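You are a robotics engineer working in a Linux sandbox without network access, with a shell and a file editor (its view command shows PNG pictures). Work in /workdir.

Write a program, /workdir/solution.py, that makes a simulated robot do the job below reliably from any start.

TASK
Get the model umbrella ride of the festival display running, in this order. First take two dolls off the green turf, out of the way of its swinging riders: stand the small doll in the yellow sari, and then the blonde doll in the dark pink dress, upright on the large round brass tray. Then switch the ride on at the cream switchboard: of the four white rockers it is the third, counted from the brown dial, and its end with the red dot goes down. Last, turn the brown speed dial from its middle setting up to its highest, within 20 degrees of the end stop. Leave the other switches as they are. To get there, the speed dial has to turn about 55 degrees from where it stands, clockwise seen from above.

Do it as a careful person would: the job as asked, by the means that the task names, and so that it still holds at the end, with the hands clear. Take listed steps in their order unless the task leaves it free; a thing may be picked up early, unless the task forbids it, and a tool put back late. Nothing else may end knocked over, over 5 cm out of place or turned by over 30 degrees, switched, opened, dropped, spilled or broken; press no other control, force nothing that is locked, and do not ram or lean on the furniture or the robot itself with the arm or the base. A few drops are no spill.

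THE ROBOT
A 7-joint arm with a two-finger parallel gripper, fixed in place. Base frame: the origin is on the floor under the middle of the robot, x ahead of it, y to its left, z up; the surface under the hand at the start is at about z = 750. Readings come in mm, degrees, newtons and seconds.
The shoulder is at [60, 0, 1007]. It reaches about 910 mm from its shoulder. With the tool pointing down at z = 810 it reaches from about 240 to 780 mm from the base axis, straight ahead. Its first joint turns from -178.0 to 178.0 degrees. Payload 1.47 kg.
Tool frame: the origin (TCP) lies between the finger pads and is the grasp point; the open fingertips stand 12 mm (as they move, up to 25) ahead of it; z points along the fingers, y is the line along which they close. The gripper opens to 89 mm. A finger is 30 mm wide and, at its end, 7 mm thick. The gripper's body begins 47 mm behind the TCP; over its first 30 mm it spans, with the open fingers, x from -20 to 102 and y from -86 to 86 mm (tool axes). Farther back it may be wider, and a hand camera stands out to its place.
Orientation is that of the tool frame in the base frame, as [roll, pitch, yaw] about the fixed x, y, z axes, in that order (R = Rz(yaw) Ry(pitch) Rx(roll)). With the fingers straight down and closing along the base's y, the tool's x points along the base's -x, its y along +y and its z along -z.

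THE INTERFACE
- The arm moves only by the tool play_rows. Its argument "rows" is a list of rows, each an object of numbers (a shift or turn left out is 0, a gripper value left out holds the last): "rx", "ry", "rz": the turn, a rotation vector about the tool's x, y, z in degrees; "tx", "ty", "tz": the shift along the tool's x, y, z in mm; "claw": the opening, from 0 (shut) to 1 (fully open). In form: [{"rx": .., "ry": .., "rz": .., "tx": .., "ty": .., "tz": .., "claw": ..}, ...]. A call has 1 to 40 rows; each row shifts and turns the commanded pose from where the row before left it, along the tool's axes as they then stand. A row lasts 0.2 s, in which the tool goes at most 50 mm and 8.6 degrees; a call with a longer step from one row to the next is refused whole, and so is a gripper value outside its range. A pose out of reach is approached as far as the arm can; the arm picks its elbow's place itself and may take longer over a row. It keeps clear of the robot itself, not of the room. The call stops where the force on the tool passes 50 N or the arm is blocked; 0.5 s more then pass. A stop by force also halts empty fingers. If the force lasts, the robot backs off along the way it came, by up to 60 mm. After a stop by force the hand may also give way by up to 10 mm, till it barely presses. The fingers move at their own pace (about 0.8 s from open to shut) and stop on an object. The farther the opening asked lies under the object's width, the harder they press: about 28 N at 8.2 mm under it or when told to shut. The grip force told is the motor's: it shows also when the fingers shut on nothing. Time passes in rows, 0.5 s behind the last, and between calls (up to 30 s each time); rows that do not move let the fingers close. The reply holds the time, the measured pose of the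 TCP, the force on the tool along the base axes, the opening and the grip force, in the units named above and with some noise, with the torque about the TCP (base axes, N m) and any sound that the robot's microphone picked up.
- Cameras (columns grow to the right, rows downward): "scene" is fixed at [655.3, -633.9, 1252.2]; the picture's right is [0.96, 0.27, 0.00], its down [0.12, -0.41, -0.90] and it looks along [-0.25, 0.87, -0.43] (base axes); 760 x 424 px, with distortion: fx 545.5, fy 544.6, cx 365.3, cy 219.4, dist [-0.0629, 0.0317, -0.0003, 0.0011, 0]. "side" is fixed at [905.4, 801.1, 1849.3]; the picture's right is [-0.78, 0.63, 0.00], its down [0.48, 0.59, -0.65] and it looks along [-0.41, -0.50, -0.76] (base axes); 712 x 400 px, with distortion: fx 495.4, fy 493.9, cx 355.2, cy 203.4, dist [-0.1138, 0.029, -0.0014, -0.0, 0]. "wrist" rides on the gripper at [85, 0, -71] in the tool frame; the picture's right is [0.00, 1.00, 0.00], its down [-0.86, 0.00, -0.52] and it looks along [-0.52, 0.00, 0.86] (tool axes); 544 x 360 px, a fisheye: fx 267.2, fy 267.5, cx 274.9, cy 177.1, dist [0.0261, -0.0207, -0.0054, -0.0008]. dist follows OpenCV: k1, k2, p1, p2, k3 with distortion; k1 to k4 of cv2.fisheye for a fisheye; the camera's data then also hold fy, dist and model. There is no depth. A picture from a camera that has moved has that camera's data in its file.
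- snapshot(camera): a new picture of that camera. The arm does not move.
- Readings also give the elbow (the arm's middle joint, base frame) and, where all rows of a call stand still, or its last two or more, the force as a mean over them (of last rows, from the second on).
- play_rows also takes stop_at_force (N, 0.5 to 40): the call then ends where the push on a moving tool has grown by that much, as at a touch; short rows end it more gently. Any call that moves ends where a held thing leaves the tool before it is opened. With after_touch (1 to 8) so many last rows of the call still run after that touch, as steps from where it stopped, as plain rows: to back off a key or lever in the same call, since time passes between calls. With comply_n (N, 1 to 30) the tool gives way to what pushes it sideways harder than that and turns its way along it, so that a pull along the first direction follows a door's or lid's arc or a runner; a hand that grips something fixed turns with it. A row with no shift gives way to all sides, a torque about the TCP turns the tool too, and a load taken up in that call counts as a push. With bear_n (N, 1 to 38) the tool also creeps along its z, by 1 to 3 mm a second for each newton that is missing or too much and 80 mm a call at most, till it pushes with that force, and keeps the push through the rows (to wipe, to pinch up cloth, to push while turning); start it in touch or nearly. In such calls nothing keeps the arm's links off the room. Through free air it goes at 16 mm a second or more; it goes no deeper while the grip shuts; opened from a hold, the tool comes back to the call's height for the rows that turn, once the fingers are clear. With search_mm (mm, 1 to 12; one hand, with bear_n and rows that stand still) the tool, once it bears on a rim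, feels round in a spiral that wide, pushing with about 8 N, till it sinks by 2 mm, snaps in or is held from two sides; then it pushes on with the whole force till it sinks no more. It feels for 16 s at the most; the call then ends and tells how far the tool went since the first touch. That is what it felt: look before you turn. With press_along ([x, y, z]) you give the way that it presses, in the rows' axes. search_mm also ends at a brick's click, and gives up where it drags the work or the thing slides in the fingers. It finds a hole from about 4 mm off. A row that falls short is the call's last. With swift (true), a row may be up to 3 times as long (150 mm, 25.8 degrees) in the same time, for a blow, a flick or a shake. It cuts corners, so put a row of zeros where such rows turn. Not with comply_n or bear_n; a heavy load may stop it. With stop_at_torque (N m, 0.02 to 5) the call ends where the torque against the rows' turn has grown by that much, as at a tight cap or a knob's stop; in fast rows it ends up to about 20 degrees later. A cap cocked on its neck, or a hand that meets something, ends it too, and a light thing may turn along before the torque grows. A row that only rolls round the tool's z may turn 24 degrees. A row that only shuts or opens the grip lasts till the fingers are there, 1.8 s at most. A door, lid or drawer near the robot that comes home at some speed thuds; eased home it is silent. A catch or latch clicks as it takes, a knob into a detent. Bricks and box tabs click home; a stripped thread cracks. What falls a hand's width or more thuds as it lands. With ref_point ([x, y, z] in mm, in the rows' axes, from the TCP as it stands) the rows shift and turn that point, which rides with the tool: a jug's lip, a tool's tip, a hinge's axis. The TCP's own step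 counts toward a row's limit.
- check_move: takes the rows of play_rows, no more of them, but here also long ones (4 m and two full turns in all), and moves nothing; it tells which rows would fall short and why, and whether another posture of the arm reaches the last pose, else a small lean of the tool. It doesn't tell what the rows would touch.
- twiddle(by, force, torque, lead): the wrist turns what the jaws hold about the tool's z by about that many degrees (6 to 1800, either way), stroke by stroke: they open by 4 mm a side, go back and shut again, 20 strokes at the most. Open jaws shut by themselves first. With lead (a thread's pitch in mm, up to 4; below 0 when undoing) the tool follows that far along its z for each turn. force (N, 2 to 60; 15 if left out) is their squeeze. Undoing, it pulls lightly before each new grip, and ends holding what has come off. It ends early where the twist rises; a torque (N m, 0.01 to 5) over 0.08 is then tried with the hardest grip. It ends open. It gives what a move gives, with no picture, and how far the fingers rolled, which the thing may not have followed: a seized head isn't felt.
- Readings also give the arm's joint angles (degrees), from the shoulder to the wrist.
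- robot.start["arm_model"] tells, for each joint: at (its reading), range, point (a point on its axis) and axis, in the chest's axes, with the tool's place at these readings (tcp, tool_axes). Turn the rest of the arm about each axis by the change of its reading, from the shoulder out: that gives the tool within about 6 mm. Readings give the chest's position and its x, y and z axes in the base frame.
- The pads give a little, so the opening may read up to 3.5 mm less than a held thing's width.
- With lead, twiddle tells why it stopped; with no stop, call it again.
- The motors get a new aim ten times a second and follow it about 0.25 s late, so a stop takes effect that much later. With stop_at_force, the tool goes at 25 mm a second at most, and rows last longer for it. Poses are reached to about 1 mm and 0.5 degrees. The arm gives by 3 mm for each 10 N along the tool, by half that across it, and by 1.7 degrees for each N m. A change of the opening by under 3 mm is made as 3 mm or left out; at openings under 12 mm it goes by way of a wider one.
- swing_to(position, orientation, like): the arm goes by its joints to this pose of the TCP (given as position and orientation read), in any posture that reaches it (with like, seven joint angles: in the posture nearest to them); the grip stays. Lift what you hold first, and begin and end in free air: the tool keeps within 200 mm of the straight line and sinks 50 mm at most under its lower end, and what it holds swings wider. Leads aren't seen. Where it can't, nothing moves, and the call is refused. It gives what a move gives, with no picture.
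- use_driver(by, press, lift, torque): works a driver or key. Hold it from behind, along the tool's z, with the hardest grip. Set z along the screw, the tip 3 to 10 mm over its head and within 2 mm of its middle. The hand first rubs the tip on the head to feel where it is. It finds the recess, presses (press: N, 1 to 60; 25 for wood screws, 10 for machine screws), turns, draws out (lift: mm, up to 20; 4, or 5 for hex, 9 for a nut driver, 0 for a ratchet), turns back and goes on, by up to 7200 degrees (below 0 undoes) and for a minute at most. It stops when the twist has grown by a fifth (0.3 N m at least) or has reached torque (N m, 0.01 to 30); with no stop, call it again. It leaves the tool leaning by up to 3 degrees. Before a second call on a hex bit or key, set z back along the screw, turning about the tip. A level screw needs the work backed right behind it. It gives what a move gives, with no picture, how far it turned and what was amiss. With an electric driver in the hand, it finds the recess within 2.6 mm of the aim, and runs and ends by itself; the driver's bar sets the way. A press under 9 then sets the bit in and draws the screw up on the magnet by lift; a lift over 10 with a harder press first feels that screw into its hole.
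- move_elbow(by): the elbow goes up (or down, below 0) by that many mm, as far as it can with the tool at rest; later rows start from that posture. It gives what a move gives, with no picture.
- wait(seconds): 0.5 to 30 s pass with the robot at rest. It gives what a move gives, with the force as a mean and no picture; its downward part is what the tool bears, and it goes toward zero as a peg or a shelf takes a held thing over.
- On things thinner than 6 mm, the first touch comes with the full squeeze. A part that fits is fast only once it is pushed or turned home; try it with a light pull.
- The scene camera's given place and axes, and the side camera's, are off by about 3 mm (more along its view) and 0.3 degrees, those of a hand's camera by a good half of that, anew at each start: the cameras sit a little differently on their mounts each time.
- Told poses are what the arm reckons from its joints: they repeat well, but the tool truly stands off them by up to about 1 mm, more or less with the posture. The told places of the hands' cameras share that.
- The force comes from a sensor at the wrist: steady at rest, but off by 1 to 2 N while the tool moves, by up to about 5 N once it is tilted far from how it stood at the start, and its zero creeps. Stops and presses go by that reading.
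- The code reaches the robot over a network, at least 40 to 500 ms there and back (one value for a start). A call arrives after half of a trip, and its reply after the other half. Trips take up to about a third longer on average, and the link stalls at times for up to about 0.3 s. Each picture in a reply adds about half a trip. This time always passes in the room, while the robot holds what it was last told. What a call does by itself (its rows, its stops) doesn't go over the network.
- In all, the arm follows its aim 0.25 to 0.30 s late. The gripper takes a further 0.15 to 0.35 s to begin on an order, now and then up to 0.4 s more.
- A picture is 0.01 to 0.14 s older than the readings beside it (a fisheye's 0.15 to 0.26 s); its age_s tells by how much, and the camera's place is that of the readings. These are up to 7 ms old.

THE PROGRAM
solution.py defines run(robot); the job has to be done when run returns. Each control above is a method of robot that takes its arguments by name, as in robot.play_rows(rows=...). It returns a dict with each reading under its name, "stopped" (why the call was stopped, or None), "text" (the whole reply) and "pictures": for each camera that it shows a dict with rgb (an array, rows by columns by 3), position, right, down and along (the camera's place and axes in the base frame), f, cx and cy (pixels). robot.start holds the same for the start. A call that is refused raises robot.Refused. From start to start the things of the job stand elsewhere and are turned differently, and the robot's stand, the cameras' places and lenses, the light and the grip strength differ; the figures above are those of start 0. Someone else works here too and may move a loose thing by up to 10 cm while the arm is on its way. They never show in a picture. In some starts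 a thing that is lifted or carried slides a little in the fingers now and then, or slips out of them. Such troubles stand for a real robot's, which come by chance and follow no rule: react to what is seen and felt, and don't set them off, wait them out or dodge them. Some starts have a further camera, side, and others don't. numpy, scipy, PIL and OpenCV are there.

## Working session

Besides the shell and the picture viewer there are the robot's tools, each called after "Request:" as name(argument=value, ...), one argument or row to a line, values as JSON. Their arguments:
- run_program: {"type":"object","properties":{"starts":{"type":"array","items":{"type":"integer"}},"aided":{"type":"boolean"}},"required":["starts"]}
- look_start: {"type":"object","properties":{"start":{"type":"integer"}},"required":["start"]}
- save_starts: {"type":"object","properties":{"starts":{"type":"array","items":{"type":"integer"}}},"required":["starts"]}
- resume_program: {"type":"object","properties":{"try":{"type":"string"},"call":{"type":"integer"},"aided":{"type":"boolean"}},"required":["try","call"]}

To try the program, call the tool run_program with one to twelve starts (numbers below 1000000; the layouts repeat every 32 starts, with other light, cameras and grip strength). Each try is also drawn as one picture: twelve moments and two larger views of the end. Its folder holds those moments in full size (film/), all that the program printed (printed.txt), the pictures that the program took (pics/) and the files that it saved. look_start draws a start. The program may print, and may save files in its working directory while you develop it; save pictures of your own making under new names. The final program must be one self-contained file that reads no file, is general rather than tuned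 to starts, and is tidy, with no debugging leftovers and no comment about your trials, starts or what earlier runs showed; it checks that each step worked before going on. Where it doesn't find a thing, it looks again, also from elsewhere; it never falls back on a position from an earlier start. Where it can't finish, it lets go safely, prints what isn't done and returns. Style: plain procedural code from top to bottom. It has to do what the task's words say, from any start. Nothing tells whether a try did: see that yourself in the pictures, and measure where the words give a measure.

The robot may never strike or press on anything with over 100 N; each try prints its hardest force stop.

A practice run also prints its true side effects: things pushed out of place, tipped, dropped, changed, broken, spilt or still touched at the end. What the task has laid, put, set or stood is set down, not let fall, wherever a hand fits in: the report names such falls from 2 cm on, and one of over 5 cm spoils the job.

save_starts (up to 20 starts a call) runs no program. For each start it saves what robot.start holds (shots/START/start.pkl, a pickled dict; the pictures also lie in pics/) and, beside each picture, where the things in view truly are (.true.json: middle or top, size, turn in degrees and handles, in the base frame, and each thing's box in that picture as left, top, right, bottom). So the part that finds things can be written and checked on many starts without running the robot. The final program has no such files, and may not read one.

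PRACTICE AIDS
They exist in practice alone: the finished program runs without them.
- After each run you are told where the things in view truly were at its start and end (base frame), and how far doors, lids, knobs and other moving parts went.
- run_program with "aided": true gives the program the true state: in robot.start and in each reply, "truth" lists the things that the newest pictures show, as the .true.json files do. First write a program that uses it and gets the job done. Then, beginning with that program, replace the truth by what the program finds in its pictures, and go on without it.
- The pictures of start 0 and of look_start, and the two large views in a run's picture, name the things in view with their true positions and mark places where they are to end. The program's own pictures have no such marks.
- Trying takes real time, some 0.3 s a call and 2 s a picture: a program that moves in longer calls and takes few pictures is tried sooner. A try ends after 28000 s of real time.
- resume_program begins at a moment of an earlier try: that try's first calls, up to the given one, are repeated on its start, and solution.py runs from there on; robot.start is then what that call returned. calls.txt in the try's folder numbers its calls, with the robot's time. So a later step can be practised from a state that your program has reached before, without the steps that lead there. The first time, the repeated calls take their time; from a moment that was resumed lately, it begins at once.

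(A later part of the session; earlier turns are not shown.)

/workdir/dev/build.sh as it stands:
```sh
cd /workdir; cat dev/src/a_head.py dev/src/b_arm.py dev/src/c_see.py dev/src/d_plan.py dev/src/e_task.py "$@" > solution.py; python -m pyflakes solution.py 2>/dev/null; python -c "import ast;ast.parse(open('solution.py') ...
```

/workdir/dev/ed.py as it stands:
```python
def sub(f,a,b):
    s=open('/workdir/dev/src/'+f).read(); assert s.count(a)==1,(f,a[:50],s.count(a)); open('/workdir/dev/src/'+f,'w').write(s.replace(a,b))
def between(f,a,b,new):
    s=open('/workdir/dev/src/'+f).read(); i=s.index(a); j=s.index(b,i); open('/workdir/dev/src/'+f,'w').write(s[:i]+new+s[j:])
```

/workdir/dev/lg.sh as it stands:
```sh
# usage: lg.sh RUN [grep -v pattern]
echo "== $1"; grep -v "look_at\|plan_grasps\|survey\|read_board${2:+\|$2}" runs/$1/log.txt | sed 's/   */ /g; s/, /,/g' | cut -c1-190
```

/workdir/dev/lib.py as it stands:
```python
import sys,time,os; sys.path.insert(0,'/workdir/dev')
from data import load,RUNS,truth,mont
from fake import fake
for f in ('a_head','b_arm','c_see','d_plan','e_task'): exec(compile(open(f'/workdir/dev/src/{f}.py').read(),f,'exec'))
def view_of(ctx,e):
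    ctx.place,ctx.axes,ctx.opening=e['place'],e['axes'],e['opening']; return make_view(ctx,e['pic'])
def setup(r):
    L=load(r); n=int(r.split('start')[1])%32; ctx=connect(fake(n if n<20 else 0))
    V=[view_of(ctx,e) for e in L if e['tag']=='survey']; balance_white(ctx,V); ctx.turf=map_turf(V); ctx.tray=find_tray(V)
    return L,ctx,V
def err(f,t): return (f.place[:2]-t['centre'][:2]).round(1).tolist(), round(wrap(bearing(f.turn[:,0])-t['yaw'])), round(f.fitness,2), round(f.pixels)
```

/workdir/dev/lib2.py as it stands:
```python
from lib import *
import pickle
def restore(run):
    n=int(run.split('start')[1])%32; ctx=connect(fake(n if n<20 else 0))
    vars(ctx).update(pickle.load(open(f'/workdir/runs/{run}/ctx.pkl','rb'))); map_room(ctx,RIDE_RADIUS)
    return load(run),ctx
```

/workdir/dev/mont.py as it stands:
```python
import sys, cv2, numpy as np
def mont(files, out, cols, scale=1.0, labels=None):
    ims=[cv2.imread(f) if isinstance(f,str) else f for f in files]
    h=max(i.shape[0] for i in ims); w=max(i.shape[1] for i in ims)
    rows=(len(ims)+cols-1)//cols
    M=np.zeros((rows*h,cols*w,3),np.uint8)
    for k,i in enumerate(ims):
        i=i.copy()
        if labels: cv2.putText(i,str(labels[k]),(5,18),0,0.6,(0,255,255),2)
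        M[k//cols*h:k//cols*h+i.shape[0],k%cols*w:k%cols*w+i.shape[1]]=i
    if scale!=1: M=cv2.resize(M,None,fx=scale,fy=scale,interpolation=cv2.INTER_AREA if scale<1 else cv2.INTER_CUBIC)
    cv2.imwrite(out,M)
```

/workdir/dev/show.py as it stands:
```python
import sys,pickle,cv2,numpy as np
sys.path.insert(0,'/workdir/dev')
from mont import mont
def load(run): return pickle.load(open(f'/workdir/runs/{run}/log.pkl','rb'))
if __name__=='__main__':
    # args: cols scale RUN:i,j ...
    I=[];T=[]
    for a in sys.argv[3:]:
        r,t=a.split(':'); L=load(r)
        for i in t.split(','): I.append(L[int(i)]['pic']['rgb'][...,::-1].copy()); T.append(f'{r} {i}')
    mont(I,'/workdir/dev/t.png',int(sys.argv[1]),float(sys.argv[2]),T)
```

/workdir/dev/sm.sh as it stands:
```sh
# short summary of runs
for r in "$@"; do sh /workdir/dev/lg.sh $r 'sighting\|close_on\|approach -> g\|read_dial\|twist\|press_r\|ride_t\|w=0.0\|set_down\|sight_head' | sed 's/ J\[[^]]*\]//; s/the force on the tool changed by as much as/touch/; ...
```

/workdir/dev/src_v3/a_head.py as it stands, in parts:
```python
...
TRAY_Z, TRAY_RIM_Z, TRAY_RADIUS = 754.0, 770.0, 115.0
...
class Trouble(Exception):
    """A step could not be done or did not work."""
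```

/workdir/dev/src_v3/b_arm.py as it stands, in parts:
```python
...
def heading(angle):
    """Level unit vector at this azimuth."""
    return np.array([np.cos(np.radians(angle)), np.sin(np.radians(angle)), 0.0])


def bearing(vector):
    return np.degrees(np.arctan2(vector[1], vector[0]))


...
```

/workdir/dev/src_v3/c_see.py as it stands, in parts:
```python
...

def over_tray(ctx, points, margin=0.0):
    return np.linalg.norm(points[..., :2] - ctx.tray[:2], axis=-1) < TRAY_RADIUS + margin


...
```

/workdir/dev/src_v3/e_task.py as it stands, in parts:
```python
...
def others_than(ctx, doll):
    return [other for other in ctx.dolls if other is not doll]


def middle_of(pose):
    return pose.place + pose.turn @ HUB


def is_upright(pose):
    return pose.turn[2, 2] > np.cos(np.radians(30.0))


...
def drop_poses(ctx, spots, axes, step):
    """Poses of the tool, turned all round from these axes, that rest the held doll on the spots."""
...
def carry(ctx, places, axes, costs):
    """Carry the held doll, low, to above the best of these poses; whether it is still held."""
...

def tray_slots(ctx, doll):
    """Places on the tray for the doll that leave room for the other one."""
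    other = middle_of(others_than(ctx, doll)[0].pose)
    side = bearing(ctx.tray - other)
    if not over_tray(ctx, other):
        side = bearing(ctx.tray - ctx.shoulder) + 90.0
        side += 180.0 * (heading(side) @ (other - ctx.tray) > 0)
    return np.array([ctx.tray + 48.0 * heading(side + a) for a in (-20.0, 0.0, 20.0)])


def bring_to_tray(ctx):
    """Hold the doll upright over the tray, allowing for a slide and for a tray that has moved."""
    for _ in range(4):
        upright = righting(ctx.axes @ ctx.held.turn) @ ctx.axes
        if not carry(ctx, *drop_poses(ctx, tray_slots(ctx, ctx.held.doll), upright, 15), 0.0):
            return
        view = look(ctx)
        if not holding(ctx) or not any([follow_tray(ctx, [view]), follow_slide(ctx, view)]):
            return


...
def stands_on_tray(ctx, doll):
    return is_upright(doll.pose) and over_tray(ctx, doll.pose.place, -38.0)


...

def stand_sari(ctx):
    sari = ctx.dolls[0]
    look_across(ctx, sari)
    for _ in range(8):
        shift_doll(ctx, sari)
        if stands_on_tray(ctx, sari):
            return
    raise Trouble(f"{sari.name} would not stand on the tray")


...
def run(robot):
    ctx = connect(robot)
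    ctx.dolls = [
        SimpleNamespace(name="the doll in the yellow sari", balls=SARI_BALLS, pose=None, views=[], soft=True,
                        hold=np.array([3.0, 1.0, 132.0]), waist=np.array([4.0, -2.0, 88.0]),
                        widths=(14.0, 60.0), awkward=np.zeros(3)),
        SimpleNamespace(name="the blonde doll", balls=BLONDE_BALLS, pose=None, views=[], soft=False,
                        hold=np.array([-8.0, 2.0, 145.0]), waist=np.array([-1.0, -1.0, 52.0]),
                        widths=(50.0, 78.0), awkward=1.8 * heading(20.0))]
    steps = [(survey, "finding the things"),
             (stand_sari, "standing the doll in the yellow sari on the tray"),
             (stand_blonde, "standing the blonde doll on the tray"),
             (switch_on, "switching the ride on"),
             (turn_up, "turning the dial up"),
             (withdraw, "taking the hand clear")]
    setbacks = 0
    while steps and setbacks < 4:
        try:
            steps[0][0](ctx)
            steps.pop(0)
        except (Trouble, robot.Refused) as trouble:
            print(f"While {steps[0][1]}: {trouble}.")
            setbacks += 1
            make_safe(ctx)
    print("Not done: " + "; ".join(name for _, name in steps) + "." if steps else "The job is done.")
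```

View /workdir/runs/023_start103/film.png

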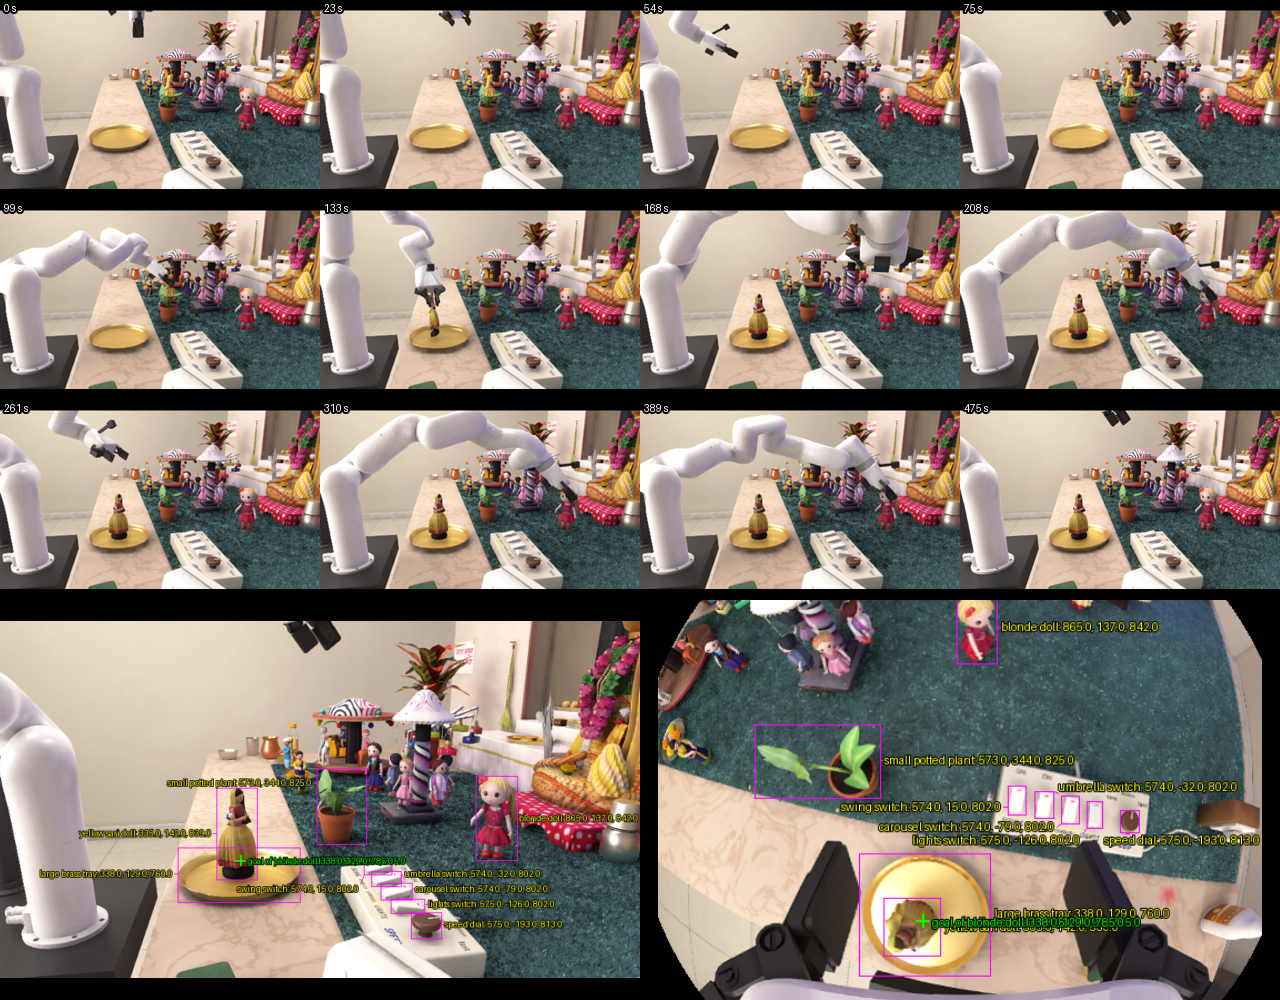

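```bash
cd /workdir/dev && cat > t20.py <<'E'
from lib2 import *
import glob,sys,os
for r in sorted(glob.glob('/workdir/runs/02[13]_*')+glob.glob('/workdir/runs/01[89]_*')):
    r=os.path.basename(r); L=load(r)
    for i,e in enumerate(L):
        if 10<e['opening']<45:
            t=[x for x in e['truth'] or [] if 'sari' in x['name']]
            print(r,i,e['opening'],e['place'].round(),t and (t[0]['centre'],t[0]['foot_top_z'],t[0]['tilt'],t[0]['yaw']))
E
python t20.py
```

```text
018_start2 12 34.3 [ 288. -237.  926.] ([291.0, -239.0, 878.0], [791.0, 964.0], 2, 113.0)
018_start3 12 34.3 [365. 183. 926.] ([368.0, 185.0, 877.0], [791.0, 964.0], 2, 179.0)
018_start5 12 36.0 [284. 429. 924.] ([284.0, 429.0, 879.0], [793.0, 965.0], 1, 75.0)
018_start8 12 38.1 [ 308. -182.  926.] ([311.0, -180.0, 883.0], [794.0, 971.0], 4, -110.0)
019_start0 12 32.3 [306. 414. 926.] ([305.0, 414.0, 879.0], [792.0, 965.0], 2, -12.0)
019_start10 12 33.7 [286. 483. 926.] ([287.0, 487.0, 878.0], [792.0, 964.0], 2, -112.0)
019_start11 16 33.2 [332. 144. 926.] ([334.0, 142.0, 882.0], [794.0, 970.0], 4, -179.0)
019_start12 12 32.9 [280. 249. 926.] ([283.0, 249.0, 880.0], [791.0, 970.0], 7, 132.0)
019_start13 16 16.1 [381. 100. 932.] ([368.0, 134.0, 851.0], [749.0, 953.0], 33, -109.0)
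019_start13 17 16.1 [376.  82. 931.] ([361.0, 103.0, 844.0], [744.0, 944.0], 22, -93.0)
019_start13 57 25.5 [369.  89. 928.] ([372.0, 72.0, 882.0], [785.0, 980.0], 16, 116.0)
019_start9 16 32.8 [ 322. -212.  926.] ([318.0, -211.0, 880.0], [793.0, 967.0], 2, 70.0)
021_start1 12 33.2 [286. 398. 926.] ([290.0, 393.0, 879.0], [790.0, 968.0], 5, 177.0)
021_start11 12 29.2 [337. 147. 925.] ([341.0, 141.0, 880.0], [792.0, 967.0], 3, 52.0)
021_start13 12 23.1 [377. 108. 928.] ([374.0, 103.0, 880.0], [794.0, 965.0], 1, 50.0)
021_start14 12 30.4 [330. 258. 925.] ([329.0, 260.0, 881.0], [793.0, 969.0], 3, -54.0)
021_start15 12 33.1 [368. 287. 926.] ([369.0, 289.0, 880.0], [793.0, 967.0], 2, -133.0)
021_start16 12 28.9 [375.  24. 927.] ([370.0, 27.0, 884.0], [793.0, 976.0], 7, -8.0)
023_start103 12 23.9 [316. 178. 927.] ([317.0, 162.0, 876.0], [778.0, 975.0], 18, 74.0)
023_start17 12 24.1 [396. -16. 926.] ([396.0, -15.0, 879.0], [790.0, 967.0], 4, -153.0)
023_start18 12 22.8 [352. 320. 925.] ([354.0, 330.0, 882.0], [795.0, 969.0], 3, -101.0)
023_start19 12 29.2 [ 306. -240.  928.] ([306.0, -243.0, 883.0], [797.0, 968.0], 1, -169.0)
023_start36 12 32.1 [ 355. -196.  928.] ([356.0, -189.0, 885.0], [796.0, 974.0], 4, -84.0)
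023_start4105 12 32.0 [ 297. -196.  925.] ([291.0, -198.0, 879.0], [793.0, 964.0], 1, 57.0)
023_start70 12 22.0 [299. 151. 927.] ([287.0, 146.0, 882.0], [788.0, 977.0], 13, 25.0)
023_start77772 12 31.9 [289. 247. 926.] ([287.0, 250.0, 880.0], [793.0, 967.0], 2, -2.0)
```

```bash
cd /workdir && python dev/show.py 3 0.8 023_start103:12 023_start70:12 023_start17:12 023_start18:12 021_start16:12 023_start77772:12 019_start13:16,17,57
```

```text
(no output)
```

View /workdir/dev/t.png

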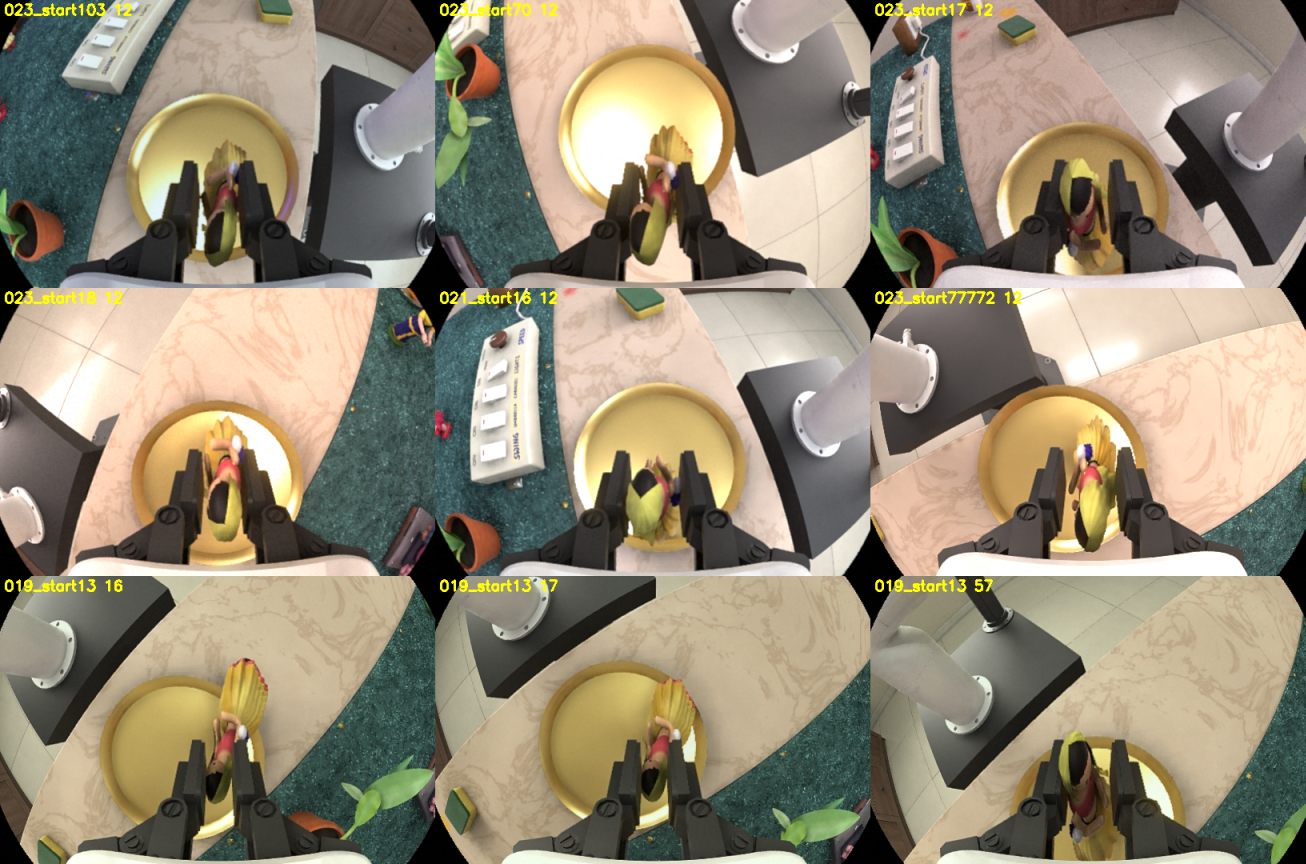

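```bash
cd /workdir && cat > dev/t21.py <<'E'
import re,glob
rows=[]
for f in sorted(glob.glob('/workdir/runs/0[12]*/log.txt')):
    L=open(f).read().split('\n')
    for i,l in enumerate(L):
        m=re.search(r'approach -> grasp\(z(\d+) up\d+ az(-?\d+) tilt(-?\d+) S.*\[ye .* y(-?\d+) t0\]',l)
        if m:
            rest='\n'.join(L[i+1:i+14])
            c=re.search(r'close_on.* w([\d.]+) .* y(-?\d+) t(\d+)',rest); t=re.search(r'take -> .* w([\d.]+) .* y(-?\d+) t(\d+)',rest); k=re.search(r'carry -> .* w([\d.]+) .* y(-?\d+) t(\d+)',rest)
            if c and t:
                rel=(int(m[4])-int(m[2]))%360
                rows.append((rel%180,rel,f.split('/')[-2],'z',m[1],'tilt',m[3],'w',c[1],'dyaw',(int(c[2])-int(m[4])+180)%360-180,'lean',c[3],t[3],k and k[3], 'F50' if 'limit at 50' in rest else ''))
for r in sorted(rows): print(*r)
E
python dev/t21.py
```

```text
12 192 021_start1 z 132 tilt 50 w 45.8 dyaw 2 lean 2 5 5 
17 197 023_start4105 z 132 tilt 50 w 32.0 dyaw 3 lean 2 1 1 
18 198 019_start9 z 132 tilt 50 w 46.4 dyaw 1 lean 1 1 None 
19 199 019_start9 z 132 tilt 60 w 32.8 dyaw 1 lean 2 2 2 
21 201 019_start12 z 132 tilt 30 w 34.0 dyaw -3 lean 2 2 7 
21 201 023_start77772 z 132 tilt 30 w 31.9 dyaw -1 lean 2 2 2 
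23 23 019_start11 z 132 tilt 30 w 33.2 dyaw 3 lean 4 4 4 
50 50 018_start8 z 132 tilt 40 w 38.4 dyaw 1 lean 4 4 4 
52 232 019_start0 z 132 tilt 50 w 32.3 dyaw 3 lean 2 2 2 
55 55 018_start5 z 132 tilt 30 w 36.4 dyaw 0 lean 1 1 1 
56 236 017_start3 z 132 tilt 30 w 32.0 dyaw -9 lean 3 6 98 
59 239 019_start10 z 132 tilt 30 w 33.7 dyaw 0 lean 2 2 2 
65 65 023_start36 z 132 tilt 30 w 32.1 dyaw -3 lean 3 3 4 F50
76 256 018_start3 z 132 tilt 30 w 35.1 dyaw -2 lean 1 1 2 
80 260 021_start15 z 132 tilt 30 w 33.1 dyaw -1 lean 2 2 2 
82 82 017_start6 z 132 tilt 30 w 34.4 dyaw 0 lean 2 2 2 F50
99 99 021_start16 z 132 tilt 50 w 36.9 dyaw 1 lean 3 7 7 
101 281 017_start2 z 132 tilt 30 w 34.3 dyaw 3 lean 2 1 1 
101 281 018_start2 z 132 tilt 30 w 34.3 dyaw 3 lean 2 1 2 
113 113 023_start70 z 132 tilt 30 w 24.0 dyaw 21 lean 13 13 13 
121 121 019_start11 z 132 tilt 60 w 44.0 dyaw -1 lean 1 1 3 
121 121 021_start11 z 132 tilt 60 w 29.2 dyaw -1 lean 3 2 3 
121 121 023_start18 z 132 tilt 30 w 22.8 dyaw 19 lean 3 3 3 
128 128 019_start13 z 132 tilt 30 w 22.4 dyaw 7 lean 2 2 33 
140 320 023_start17 z 132 tilt 60 w 24.4 dyaw 4 lean 5 5 4 
141 141 019_start13 z 132 tilt 30 w 40.0 dyaw 5 lean 1 0 None 
141 141 021_start13 z 132 tilt 30 w 23.1 dyaw 6 lean 0 0 1 
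144 144 017_start7 z 132 tilt 50 w 26.4 dyaw 0 lean 1 1 4 
144 144 023_start103 z 132 tilt 50 w 23.9 dyaw 0 lean 1 1 18 
163 343 023_start19 z 132 tilt 50 w 29.2 dyaw 2 lean 1 1 1 
178 358 021_start14 z 132 tilt 30 w 30.4 dyaw -1 lean 3 3 3 
```

```bash
cd /workdir/dev && cat > e11.py <<'E'
from ed import *
between('e_task.py','def tray_slots','def bring_to_tray','''def tray_slots(ctx, doll):
    """Places on the tray for the doll that leave room for the other one."""
    other = middle_of(others_than(ctx, doll)[0].pose)
    side, radii = bearing(ctx.tray - other), (48.0, 55.0, 62.0)
    if not over_tray(ctx, other):
        side, radii = bearing(ctx.tray - ctx.shoulder) + 90.0, (48.0,)
        side += 180.0 * (heading(side) @ (other - ctx.tray) > 0)
    return np.array([ctx.tray + radius * heading(side + turn)
                     for radius in radii for turn in (-20.0, 0.0, 20.0)])


''')
sub('e_task.py','''        if not carry(ctx, *drop_poses(ctx, tray_slots(ctx, ctx.held.doll), upright, 15), 0.0):
            return
''','''        places, axes = drop_poses(ctx, tray_slots(ctx, ctx.held.doll), upright, 15)
        if not carry(ctx, places, axes, off_middle(ctx, places + axes @ ctx.held.place) / 7.0):
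            return
''')
sub('e_task.py','''    return is_upright(doll.pose) and over_tray(ctx, doll.pose.place, -38.0)''','''    return is_upright(doll.pose) and off_middle(ctx, doll.pose.place) < 77.0''')
sub('e_task.py','''def stand_sari(ctx):
''','''def stand_sari(ctx):
    """Stand the doll in the sari on the tray, to one side so that the other fits beside her."""
''')
sub('e_task.py','''        if stands_on_tray(ctx, sari):
            return
    raise Trouble(f"{sari.name}''','''        if stands_on_tray(ctx, sari) and off_middle(ctx, sari.pose.place) > 25.0:
            return
    raise Trouble(f"{sari.name}''')
sub('c_see.py','''def over_tray(ctx, points, margin=0.0):
    return np.linalg.norm(points[..., :2] - ctx.tray[:2], axis=-1) < TRAY_RADIUS + margin
''','''def off_middle(ctx, points):
    """Level distance of points from the tray's middle."""
    return np.linalg.norm(points[..., :2] - ctx.tray[:2], axis=-1)


def over_tray(ctx, points, margin=0.0):
    return off_middle(ctx, points) < TRAY_RADIUS + margin
''')
sub('e_task.py','awkward=np.zeros(3)','awkward=1.3 * heading(142.0)')
E
python e11.py && sh build.sh dev/spy.py && echo ok
```

```text
ok
```

Request:
run_program(
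  starts=[103,70,141,202,1009,2068],
  aided=true,
)

```text
start 103: the program ran to its end; ended at 355 s after 188 calls; force stops 0; side effects: none; picture: runs/024_start103/film.png
truly, at the start (base frame, mm): yellow sari doll middle [629.0, 541.0, 841.0], turned 128.0 degrees; large brass tray middle [338.0, 129.0, 760.0], turned -16.0 degrees; blonde doll middle [865.0, 137.0, 842.0], turned -35.0 degrees; umbrella switch middle [574.0, -32.0, 802.0], turned to -0.0 degrees (shut 0.0, open 24.0); speed dial middle [575.0, -193.0, 813.0], turned to 60.0 degrees (shut 0.0, open 120.0); small potted plant middle [573.0, 344.0, 825.0], turned -90.0 degrees; swing switch middle [574.0, 15.0, 802.0], turned to -0.0 degrees (shut 0.0, open 24.0)
truly, at the end (base frame, mm): yellow sari doll middle [306.0, 170.0, 839.0], turned 72.0 degrees; large brass tray middle [338.0, 129.0, 760.0], turned -16.0 degrees; blonde doll middle [375.0, 86.0, 840.0], turned 99.0 degrees; umbrella switch middle [576.0, -32.0, 802.0], turned to 24.0 degrees (shut 0.0, open 24.0); speed dial middle [575.0, -193.0, 813.0], turned to 114.4 degrees (shut 0.0, open 120.0); blonde doll's right arm middle [397.0, 57.0, 849.0], turned to 61.9 degrees (shut 0.0, open 130.0); lights switch middle [575.0, -126.0, 802.0], turned to 24.0 degrees (shut 0.0, open 24.0); carousel switch middle [574.0, -79.0, 802.0], turned to -0.0 degrees (shut 0.0, open 24.0); swing switch middle [574.0, 15.0, 802.0], turned to -0.0 degrees (shut 0.0, open 24.0); blonde doll's left arm middle [374.0, 109.0, 839.0], turned to 6.0 degrees (shut 0.0, open 130.0)
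truly, parts that move: umbrella switch turns from 0 (shut) to 24 (open) degrees: -0 at the start, -0 to 24 on the way, 24 at the end; speed dial turns from 0 (shut) to 120 (open) degrees: 60 at the start, 60 to 114.4 on the way, 114.4 at the end; swing switch turns from 0 (shut) to 24 (open) degrees: -0 at the start, -0 to -0 on the way, -0 at the end; spray bottle trigger turns from 0 (shut) to 20 (open) degrees: -0 at the start, -0 to -0 on the way, -0 at the end; lights switch turns from 0 (shut) to 24 (open) degrees: 24 at the start, 24 to 24 on the way, 24 at the end; carousel switch turns from 0 (shut) to 24 (open) degrees: -0 at the start, -0 to -0 on the way, -0 at the end; canopy tassel turns from -60 (shut) to 60 (open) degrees: 0 at the start, 0 to 0 on the way, 0 at the end; umbrella ride canopy turns from 0 (shut) to 360 (open) degrees: -0 at the start, -0 to 2808 on the way, 2808 at the end
The job is done.

start 70: the program ran to its end; ended at 285 s after 187 calls; force stops 0; side effects: none; picture: runs/024_start70/film.png
truly, at the start (base frame, mm): yellow sari doll middle [609.0, 333.0, 841.0], turned 124.0 degrees; large brass tray middle [298.0, 103.0, 760.0], turned 177.0 degrees; blonde doll middle [779.0, 6.0, 842.0], turned 38.0 degrees; umbrella switch middle [574.0, -232.0, 802.0], turned to -0.0 degrees (shut 0.0, open 24.0); speed dial middle [575.0, -393.0, 813.0], turned to 60.0 degrees (shut 0.0, open 120.0); small potted plant middle [535.0, -14.0, 825.0], turned -90.0 degrees; swing switch middle [574.0, -185.0, 802.0], turned to -0.0 degrees (shut 0.0, open 24.0); carousel switch middle [574.0, -279.0, 802.0], turned to -0.0 degrees (shut 0.0, open 24.0); blonde doll's right arm middle [764.0, -28.0, 851.0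], turned to 62.0 degrees (shut 0.0, open 130.0); lights switch middle [575.0, -326.0, 802.0], turned to 24.0 degrees (shut 0.0, open 24.0); canopy tassel middle [767.0, 167.0, 1005.0], turned to 0.0 degrees (shut -60.0, open 60.0); blonde doll's left arm middle [798.0, 17.0, 841.0], turned to 6.0 degrees (shut 0.0, open 130.0); rose-frocked doll rider middle [756.0, 178.0, 868.0], turned to -0.0 degrees (shut -70.0, open 70.0)
truly, at the end (base frame, mm): yellow sari doll middle [301.0, 152.0, 839.0], turned -138.0 degrees; large brass tray middle [298.0, 103.0, 760.0], turned 177.0 degrees; blonde doll middle [314.0, 44.0, 840.0], turned 143.0 degrees; umbrella switch middle [575.0, -232.0, 802.0], turned to 24.0 degrees (shut 0.0, open 24.0); speed dial middle [575.0, -393.0, 813.0], turned to 115.0 degrees (shut 0.0, open 120.0); carousel switch middle [574.0, -279.0, 802.0], turned to -0.0 degrees (shut 0.0, open 24.0); lights switch middle [575.0, -326.0, 802.0], turned to 24.0 degrees (shut 0.0, open 24.0); swing switch middle [574.0, -185.0, 802.0], turned to -0.0 degrees (shut 0.0, open 24.0); small potted plant middle [535.0, -14.0, 825.0], turned -90.0 degrees; blonde doll's right arm middle [351.0, 38.0, 849.0], turned to 61.9 degrees (shut 0.0, open 130.0)
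truly, parts that move: umbrella switch turns from 0 (shut) to 24 (open) degrees: -0 at the start, -0 to 24 on the way, 24 at the end; speed dial turns from 0 (shut) to 120 (open) degrees: 60 at the start, 60 to 115 on the way, 115 at the end; swing switch turns from 0 (shut) to 24 (open) degrees: -0 at the start, -0 to -0 on the way, -0 at the end; carousel switch turns from 0 (shut) to 24 (open) degrees: -0 at the start, -0 to -0 on the way, -0 at the end; blonde doll's right arm turns from 0 (shut) to 130 (open) degrees: 62 at the start, 61.9 to 62 on the way, 61.9 at the end; lights switch turns from 0 (shut) to 24 (open) degrees: 24 at the start, 24 to 24 on the way, 24 at the end; canopy tassel turns from -60 (shut) to 60 (open) degrees: 0 at the start, 0 to 2.2 on the way, 2.2 at the end; blonde doll's left arm turns from 0 (shut) to 130 (open) degrees: 6 at the start, 6 to 6 on the way, 6 at the end
The job is done.

start 141: the program ran to its end; ended at 294 s after 184 calls; force stops 0; side effects: none; picture: runs/024_start141/film.png
truly, at the start (base frame, mm): yellow sari doll middle [534.0, 527.0, 841.0], turned 179.0 degrees; large brass tray middle [368.0, 57.0, 760.0], turned -6.0 degrees; blonde doll middle [898.0, -74.0, 842.0], turned -110.0 degrees; umbrella switch middle [574.0, -132.0, 802.0], turned to -0.0 degrees (shut 0.0, open 24.0); speed dial middle [575.0, -293.0, 813.0], turned to 60.0 degrees (shut 0.0, open 120.0); small potted plant middle [573.0, 135.0, 825.0], turned -90.0 degrees; umbrella ride canopy middle [812.0, 319.0, 1041.0], turned to -0.0 degrees (shut 0.0, open 360.0); blue-frocked doll rider middle [756.0, 359.0, 868.0], turned to -0.0 degrees (shut -70.0, open 70.0); rose-frocked doll rider middle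 [756.0, 278.0, 868.0], turned to -0.0 degrees (shut -70.0, open 70.0)
truly, at the end (base frame, mm): yellow sari doll middle [368.0, 102.0, 839.0], turned 56.0 degrees; large brass tray middle [368.0, 57.0, 760.0], turned -6.0 degrees; blonde doll middle [369.0, 8.0, 840.0], turned 45.0 degrees; umbrella switch middle [575.0, -132.0, 802.0], turned to 24.0 degrees (shut 0.0, open 24.0); speed dial middle [575.0, -293.0, 813.0], turned to 114.2 degrees (shut 0.0, open 120.0); blonde doll's right arm middle [359.0, -27.0, 849.0], turned to 61.9 degrees (shut 0.0, open 130.0); carousel switch middle [574.0, -179.0, 802.0], turned to -0.0 degrees (shut 0.0, open 24.0); lights switch middle [575.0, -226.0, 802.0], turned to 24.0 degrees (shut 0.0, open 24.0); blonde doll's left arm middle [387.0, 21.0, 840.0], turned to 6.0 degrees (shut 0.0, open 130.0); swing switch middle [574.0, -85.0, 802.0], turned to -0.0 degrees (shut 0.0, open 24.0)
truly, parts that move: umbrella switch turns from 0 (shut) to 24 (open) degrees: -0 at the start, -0 to 24 on the way, 24 at the end; speed dial turns from 0 (shut) to 120 (open) degrees: 60 at the start, 59.9 to 114.2 on the way, 114.2 at the end; umbrella ride canopy turns from 0 (shut) to 360 (open) degrees: -0 at the start, -0 to 2423.4 on the way, 2423.4 at the end; blue-frocked doll rider turns from -70 (shut) to 70 (open) degrees: -0 at the start, -0 to 3.2 on the way, 3.2 at the end; rose-frocked doll rider turns from -70 (shut) to 70 (open) degrees: -0 at the start, -0.6 to 3.2 on the way, 3.2 at the end; lights switch turns from 0 (shut) to 24 (open) degrees: 24 at the start, 24 to 24 on the way, 24 at the end; carousel switch turns from 0 (shut) to 24 (open) degrees: -0 at the start, -0 to -0 on the way, -0 at the end; spray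 bottle trigger turns from 0 (shut) to 20 (open) degrees: -0 at the start, -0 to -0 on the way, -0 at the end
The job is done.

start 202: the program ran to its end; ended at 288 s after 180 calls; force stops 0; side effects: none; picture: runs/024_start202/film.png
truly, at the start (base frame, mm): yellow sari doll middle [583.0, 613.0, 841.0], turned -82.0 degrees; large brass tray middle [314.0, 450.0, 760.0], turned 158.0 degrees; blonde doll middle [707.0, 210.0, 842.0], turned 147.0 degrees; umbrella switch middle [574.0, 68.0, 802.0], turned to -0.0 degrees (shut 0.0, open 24.0); speed dial middle [575.0, -93.0, 813.0], turned to 60.0 degrees (shut 0.0, open 120.0)
truly, at the end (base frame, mm): yellow sari doll middle [284.0, 483.0, 839.0], turned -122.0 degrees; large brass tray middle [314.0, 450.0, 760.0], turned 158.0 degrees; blonde doll middle [351.0, 406.0, 840.0], turned 72.0 degrees; umbrella switch middle [576.0, 68.0, 802.0], turned to 24.0 degrees (shut 0.0, open 24.0); speed dial middle [575.0, -93.0, 813.0], turned to 114.1 degrees (shut 0.0, open 120.0); lights switch middle [576.0, -26.0, 802.0], turned to 24.0 degrees (shut 0.0, open 24.0); carousel switch middle [574.0, 21.0, 802.0], turned to -0.0 degrees (shut 0.0, open 24.0); swing switch middle [574.0, 115.0, 802.0], turned to -0.0 degrees (shut 0.0, open 24.0)
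truly, parts that move: umbrella switch turns from 0 (shut) to 24 (open) degrees: -0 at the start, -0 to 24 on the way, 24 at the end; speed dial turns from 0 (shut) to 120 (open) degrees: 60 at the start, 60 to 114.1 on the way, 114.1 at the end; spray bottle trigger turns from 0 (shut) to 20 (open) degrees: -0 at the start, -0 to -0 on the way, -0 at the end; lights switch turns from 0 (shut) to 24 (open) degrees: 24 at the start, 24 to 24 on the way, 24 at the end; carousel switch turns from 0 (shut) to 24 (open) degrees: -0 at the start, -0 to -0 on the way, -0 at the end; swing switch turns from 0 (shut) to 24 (open) degrees: -0 at the start, -0 to -0 on the way, -0 at the end; blonde doll's left arm turns from 0 (shut) to 130 (open) degrees: 6 at the start, 6 to 6 on the way, 6 at the end; blonde doll's right arm turns from 0 (shut) to 130 (open) degrees: 62 at the start, 61.9 to 62 on the way, 61.9 at the end
The job is done.

start 1009: the program ran to its end; ended at 304 s after 187 calls; force stops 0; side effects: none; picture: runs/024_start1009/film.png
truly, at the start (base frame, mm): yellow sari doll middle [800.0, 305.0, 841.0], turned -68.0 degrees; large brass tray middle [383.0, -61.0, 760.0], turned -163.0 degrees; blonde doll middle [774.0, -307.0, 842.0], turned -55.0 degrees; umbrella switch middle [624.0, -282.0, 802.0], turned to -0.0 degrees (shut 0.0, open 24.0); speed dial middle [625.0, -443.0, 813.0], turned to 60.0 degrees (shut 0.0, open 120.0); sponge middle [350.0, -490.0, 766.0]
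truly, at the end (base frame, mm): yellow sari doll middle [414.0, -32.0, 839.0], turned -145.0 degrees; large brass tray middle [383.0, -61.0, 760.0], turned -163.0 degrees; blonde doll middle [354.0, -116.0, 840.0], turned 80.0 degrees; umbrella switch middle [625.0, -282.0, 802.0], turned to 24.0 degrees (shut 0.0, open 24.0); speed dial middle [625.0, -443.0, 813.0], turned to 115.1 degrees (shut 0.0, open 120.0); blonde doll's right arm middle [366.0, -151.0, 849.0], turned to 61.9 degrees (shut 0.0, open 130.0); swing switch middle [624.0, -235.0, 802.0], turned to -0.0 degrees (shut 0.0, open 24.0); carousel switch middle [624.0, -329.0, 802.0], turned to -0.0 degrees (shut 0.0, open 24.0)
truly, parts that move: umbrella switch turns from 0 (shut) to 24 (open) degrees: -0 at the start, -0 to 24 on the way, 24 at the end; speed dial turns from 0 (shut) to 120 (open) degrees: 60 at the start, 60 to 115.1 on the way, 115.1 at the end; swing switch turns from 0 (shut) to 24 (open) degrees: -0 at the start, -0 to -0 on the way, -0 at the end; canopy tassel turns from -60 (shut) to 60 (open) degrees: 0 at the start, 0 to 0 on the way, 0 at the end; umbrella ride canopy turns from 0 (shut) to 360 (open) degrees: -0 at the start, -0 to 2635.8 on the way, 2635.8 at the end; blue-frocked doll rider turns from -70 (shut) to 70 (open) degrees: -0 at the start, -0 to 9.7 on the way, 3.2 at the end; rose-frocked doll rider turns from -70 (shut) to 70 (open) degrees: -0 at the start, -0 to 3.2 on the way, 3.2 at the end; black-hatted doll rider turns from -70 (shut) to 70 (open) degrees: 0 at the start, 0 to 3.6 on the way, 3.6 at the end
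The job is done.

start 2068: the program ran to its end; ended at 311 s after 190 calls; force stops 0; side effects: none; picture: runs/024_start2068/film.png
truly, at the start (base frame, mm): yellow sari doll middle [825.0, 336.0, 841.0], turned -72.0 degrees; large brass tray middle [319.0, -209.0, 760.0], turned -75.0 degrees; blonde doll middle [854.0, -46.0, 842.0], turned 65.0 degrees; umbrella switch middle [574.0, -332.0, 802.0], turned to -0.0 degrees (shut 0.0, open 24.0); speed dial middle [575.0, -493.0, 813.0], turned to 60.0 degrees (shut 0.0, open 120.0); swing switch middle [574.0, -285.0, 802.0], turned to -0.0 degrees (shut 0.0, open 24.0); small potted plant middle [573.0, 57.0, 825.0], turned -90.0 degrees; carousel switch middle [574.0, -379.0, 802.0], turned to -0.0 degrees (shut 0.0, open 24.0); lights switch middle [575.0, -426.0, 802.0], turned to 24.0 degrees (shut 0.0, open 24.0); rose-frocked doll rider middle [756.0, 78.0, 868.0], turned to -0.0 degrees (shut -70.0, open 70.0); blonde doll's right arm middle [857.0, -83.0, 851.0], turned to 62.0 degrees (shut 0.0, open 130.0); umbrella ride canopy middle [812.0, 119.0, 1041.0], turned to -0.0 degrees (shut 0.0, open 360.0)
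truly, at the end (base frame, mm): yellow sari doll middle [293.0, -254.0, 839.0], turned 120.0 degrees; large brass tray middle [319.0, -209.0, 760.0], turned -75.0 degrees; blonde doll middle [346.0, -156.0, 840.0], turned -112.0 degrees; umbrella switch middle [575.0, -332.0, 802.0], turned to 24.0 degrees (shut 0.0, open 24.0); speed dial middle [575.0, -493.0, 813.0], turned to 114.5 degrees (shut 0.0, open 120.0); blonde doll's left arm middle [335.0, -175.0, 839.0], turned to 6.0 degrees (shut 0.0, open 130.0); blonde doll's right arm middle [341.0, -119.0, 849.0], turned to 61.9 degrees (shut 0.0, open 130.0); swing switch middle [574.0, -285.0, 802.0], turned to -0.0 degrees (shut 0.0, open 24.0); carousel switch middle [574.0, -379.0, 802.0], turned to -0.0 degrees (shut 0.0, open 24.0); lights switch middle [575.0, -426.0, 802.0], turned to 24.0 degrees (shut 0.0, open 24.0)
truly, parts that move: umbrella switch turns from 0 (shut) to 24 (open) degrees: -0 at the start, -0 to 24 on the way, 24 at the end; speed dial turns from 0 (shut) to 120 (open) degrees: 60 at the start, 60 to 114.5 on the way, 114.5 at the end; swing switch turns from 0 (shut) to 24 (open) degrees: -0 at the start, -0 to -0 on the way, -0 at the end; carousel switch turns from 0 (shut) to 24 (open) degrees: -0 at the start, -0 to -0 on the way, -0 at the end; lights switch turns from 0 (shut) to 24 (open) degrees: 24 at the start, 24 to 24 on the way, 24 at the end; rose-frocked doll rider turns from -70 (shut) to 70 (open) degrees: -0 at the start, -0 to 3.2 on the way, 3.2 at the end; blonde doll's right arm turns from 0 (shut) to 130 (open) degrees: 62 at the start, 61.9 to 62 on the way, 61.9 at the end; umbrella ride canopy turns from 0 (shut) to 360 (open) degrees: -0 at the start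, -0 to 2713.5 on the way, 2713.5 at the end
The job is done.
```

```bash
cd /workdir && sh dev/sm.sh 024_start103 024_start70 024_start141 024_start202 024_start1009 024_start2068 | grep -v "click\|touch" ; sh dev/build.sh; wc solution.py; awk 'length>100{print FILENAME": "FNR": "length}' dev/src/*.py | wc -l; awk 'length>100{print FILENAME": "FNR": "$0}' dev/src/*.py; python -m pyflakes solution.py; python - <<'E'
import re,ast
s=open('/workdir/solution.py').read()
t=ast.parse(s)
for n in t.body:
    names=[n.name] if isinstance(n,(ast.FunctionDef,ast.ClassDef)) else [x.id for tt in getattr(n,'targets',[]) for x in ast.walk(tt) if isinstance(x,ast.Name)]
    for nm in names:
        if len(re.findall(r'\b'+nm+r'\b',s))<2: print('unused',nm)
    if isinstance(n,ast.FunctionDef) and not ast.get_docstring(n): print('nodoc',n.name,n.end_lineno-n.lineno+1,end='; ')
E
```

```text
== 024_start103
 112.8 take -> True w23.9 g23.2 [ye 629,538,793 y128 t1]
 124.9 carry -> True w23.2 g27.0 [ye 311,171,790 y72 t4]
 209.7 ! call111 row 2: the held thing left the tool;  z=901.6 w=61.9 [ye 306,170,754 y72 t0][bl 866,138,756 y-35 t1]
 218.4 take -> True w58.3 g27.2 [bl 867,140,794 y-35 t2]
 228.2 carry -> True w58.3 g27.1 [bl 371,87,795 y100 t2]
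== 024_start70
 85.7 take -> True w31.6 g23.3 [ye 607,333,791 y125 t2]
 95.9 carry -> True w31.6 g24.1 [ye 296,151,793 y-131 t1]
 164.4 ! call108 row 2: the held thing left the tool;  z=901.4 w=66.8 [ye 301,152,754 y-138 t0][bl 779,6,756 y38 t0]
 171.2 take -> True w58.4 g22.7 [bl 778,7,793 y38 t1]
 182.8 carry -> True w58.4 g24.1 [bl 313,43,796 y143 t1]
== 024_start141
 84.7 take -> True w24.5 g23.9 [ye 537,524,792 y175 t2]
 92.9 carry -> True w24.5 g23.8 [ye 368,104,793 y55 t2]
 172.4 take -> True w58.3 g27.1 [bl 906,-76,794 y-91 t1]
 185.7 carry -> True w58.3 g26.7 [bl 367,7,797 y44 t1]
== 024_start202
 93.5 take -> True w32.4 g23.2 [ye 584,613,790 y-85 t3]
 99.9 carry -> True w32.4 g23.1 [ye 284,483,789 y-114 t4]
 177.4 ! call112 row 2: the held thing left the tool;  z=900.9 w=66.7 [ye 284,483,754 y-122 t0][bl 707,210,756 y147 t0]
 186.1 take -> True w58.4 g27.9 [bl 706,207,792 y147 t1]
 194.1 carry -> True w58.4 g27.6 [bl 350,406,797 y72 t1]
== 024_start1009
 83.8 ! call54 row 2: the held thing left the tool;  z=888.1 w=42.2 [ye 802,306,756 y-68 t0][bl 774,-307,756 y-55 t0]
 85.7 ! call55 row 2: the held thing left the tool;  z=888.0 w=43.3 [ye 804,305,756 y-69 t0][bl 774,-307,756 y-55 t0]
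 92.6 take -> True w22.0 g26.2 [ye 805,305,792 y-72 t1]
 104.6 carry -> True w22.0 g26.1 [ye 412,-27,793 y-148 t2]
 180.2 ! call109 row 2: the held thing left the tool;  z=901.4 w=62.7 [ye 414,-32,754 y-145 t0][bl 774,-307,756 y-55 t0]
 187.5 take -> True w58.5 g24.8 [bl 775,-307,793 y-55 t0]
 197.0 carry -> True w58.5 g24.8 [bl 354,-116,793 y80 t0]
== 024_start2068
 84.8 take -> True w31.6 g21.1 [ye 826,336,793 y-71 t1]
 99.8 carry -> True w28.0 g18.8 [ye 281,-239,791 y113 t11]
 185.8 take -> True w59.6 g22.9 [bl 852,-45,794 y65 t2]
 196.8 carry -> True w58.4 g20.2 [bl 354,-179,792 y-114 t5]
 198.0 follow_slide -> True [bl 354,-179,792 y-114 t5]
 200.3 carry -> True w58.4 g20.3 [bl 348,-159,794 y-114 t2]
 1592  8850 71878 solution.py
18
dev/src/a_head.py: 25:     [(a, 540.0, 45.0) for a in (-55, -35, -10, 12, 38)] + [(a, 360.0, 28.0) for a in (65, 30, 0, -30)]]
dev/src/c_see.py: 246:     """Foot points of models with their hub over these middles, raised as these are over the turf."""
dev/src/c_see.py: 361:     down, right = np.gradient(ndimage.gaussian_filter(grey, 0.8) - ndimage.gaussian_filter(grey, 3.0))
dev/src/d_plan.py: 24:     heaps = [placed_balls(doll.balls, doll.pose.place, doll.pose.turn) for doll in dolls if doll.pose]
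dev/src/d_plan.py: 54:     floor = np.where(over_tray(ctx, centres, 12.0) & ~over_tray(ctx, centres, -28.0), TRAY_RIM_Z, TURF_Z)
dev/src/d_plan.py: 149:     """The way with a load, raised only where something has to be passed over; and what that costs."""
dev/src/d_plan.py: 155:     costs = crowding(hand_clearance(ctx, dolls, raised, axes[:, None], ctx.opening, load)) + lifts / 25.0
dev/src/d_plan.py: 232:     outward = np.array([heading(a) for a in side]) * np.cos(slope)[:, None] + np.outer(np.sin(slope), UP)
dev/src/e_task.py: 66:         ctx.dial = find_dial(ctx, views, np.arange(200.0, 1000.0, 3.0), np.arange(-850.0, 950.0, 3.0))
dev/src/e_task.py: 80:     board = board_points(ctx.dial, ctx.row, np.arange(-15.0, 221.0, 39.0), np.array([-25.0, 25.0]), 778.0)
dev/src/e_task.py: 144:     axes = np.array([tool_axes(*pair) for pair in zip(bearing((points - ctx.shoulder).T) + turns, tilts)])
dev/src/e_task.py: 159:     return [SimpleNamespace(hold=holds[k], lift=places[k] - points[k], axes=axes[k], stands=stands[k])
dev/src/e_task.py: 170:     """Bring the open fingers round the doll, looking on the way; the grasp, or None if it has moved."""
dev/src/e_task.py: 252:     best = find_head(view, ctx.place + centres[fits] @ ctx.axes.T, ctx.axes @ held.turn * HEAD_RADII)
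dev/src/e_task.py: 253:     return SimpleNamespace(centre=centres[fits][best], axis=axes[np.nonzero(fits)[1][best]], sight=ray)
dev/src/e_task.py: 332:     costs = rank_poses(ctx, others_than(ctx, ctx.held.doll), holds, grasps, FULL_OPENING, back=STAND_OFF)
dev/src/e_task.py: 549:         SimpleNamespace(name="the doll in the yellow sari", balls=SARI_BALLS, pose=None, views=[], soft=True,
dev/src/e_task.py: 570:     print("Not done: " + "; ".join(name for _, name in steps) + "." if steps else "The job is done.")
nodoc bearing 2; nodoc wrap 2; nodoc about 2; nodoc rows_through 7; nodoc grip 3; nodoc rest 2; nodoc connect 11; nodoc lens_radius 3; nodoc colour_features 5; nodoc level_points 2; nodoc peak 3; nodoc cell_of 3; nodoc in_reach 2; nodoc over_tray 2; nodoc ground_height 3; nodoc standing_turns 2; nodoc lying_turns 3; nodoc brownness 2; nodoc paleness 2; nodoc look 3; nodoc others_than 2; nodoc middle_of 2; nodoc is_upright 2; nodoc holding 2; nodoc held_balls 2; nodoc let_go 6; nodoc stands_on_tray 2; nodoc close_dial 3; nodoc switch_on 10; nodoc turn_up 10; nodoc run 25; 
python3.13: No module named pyflakes
```

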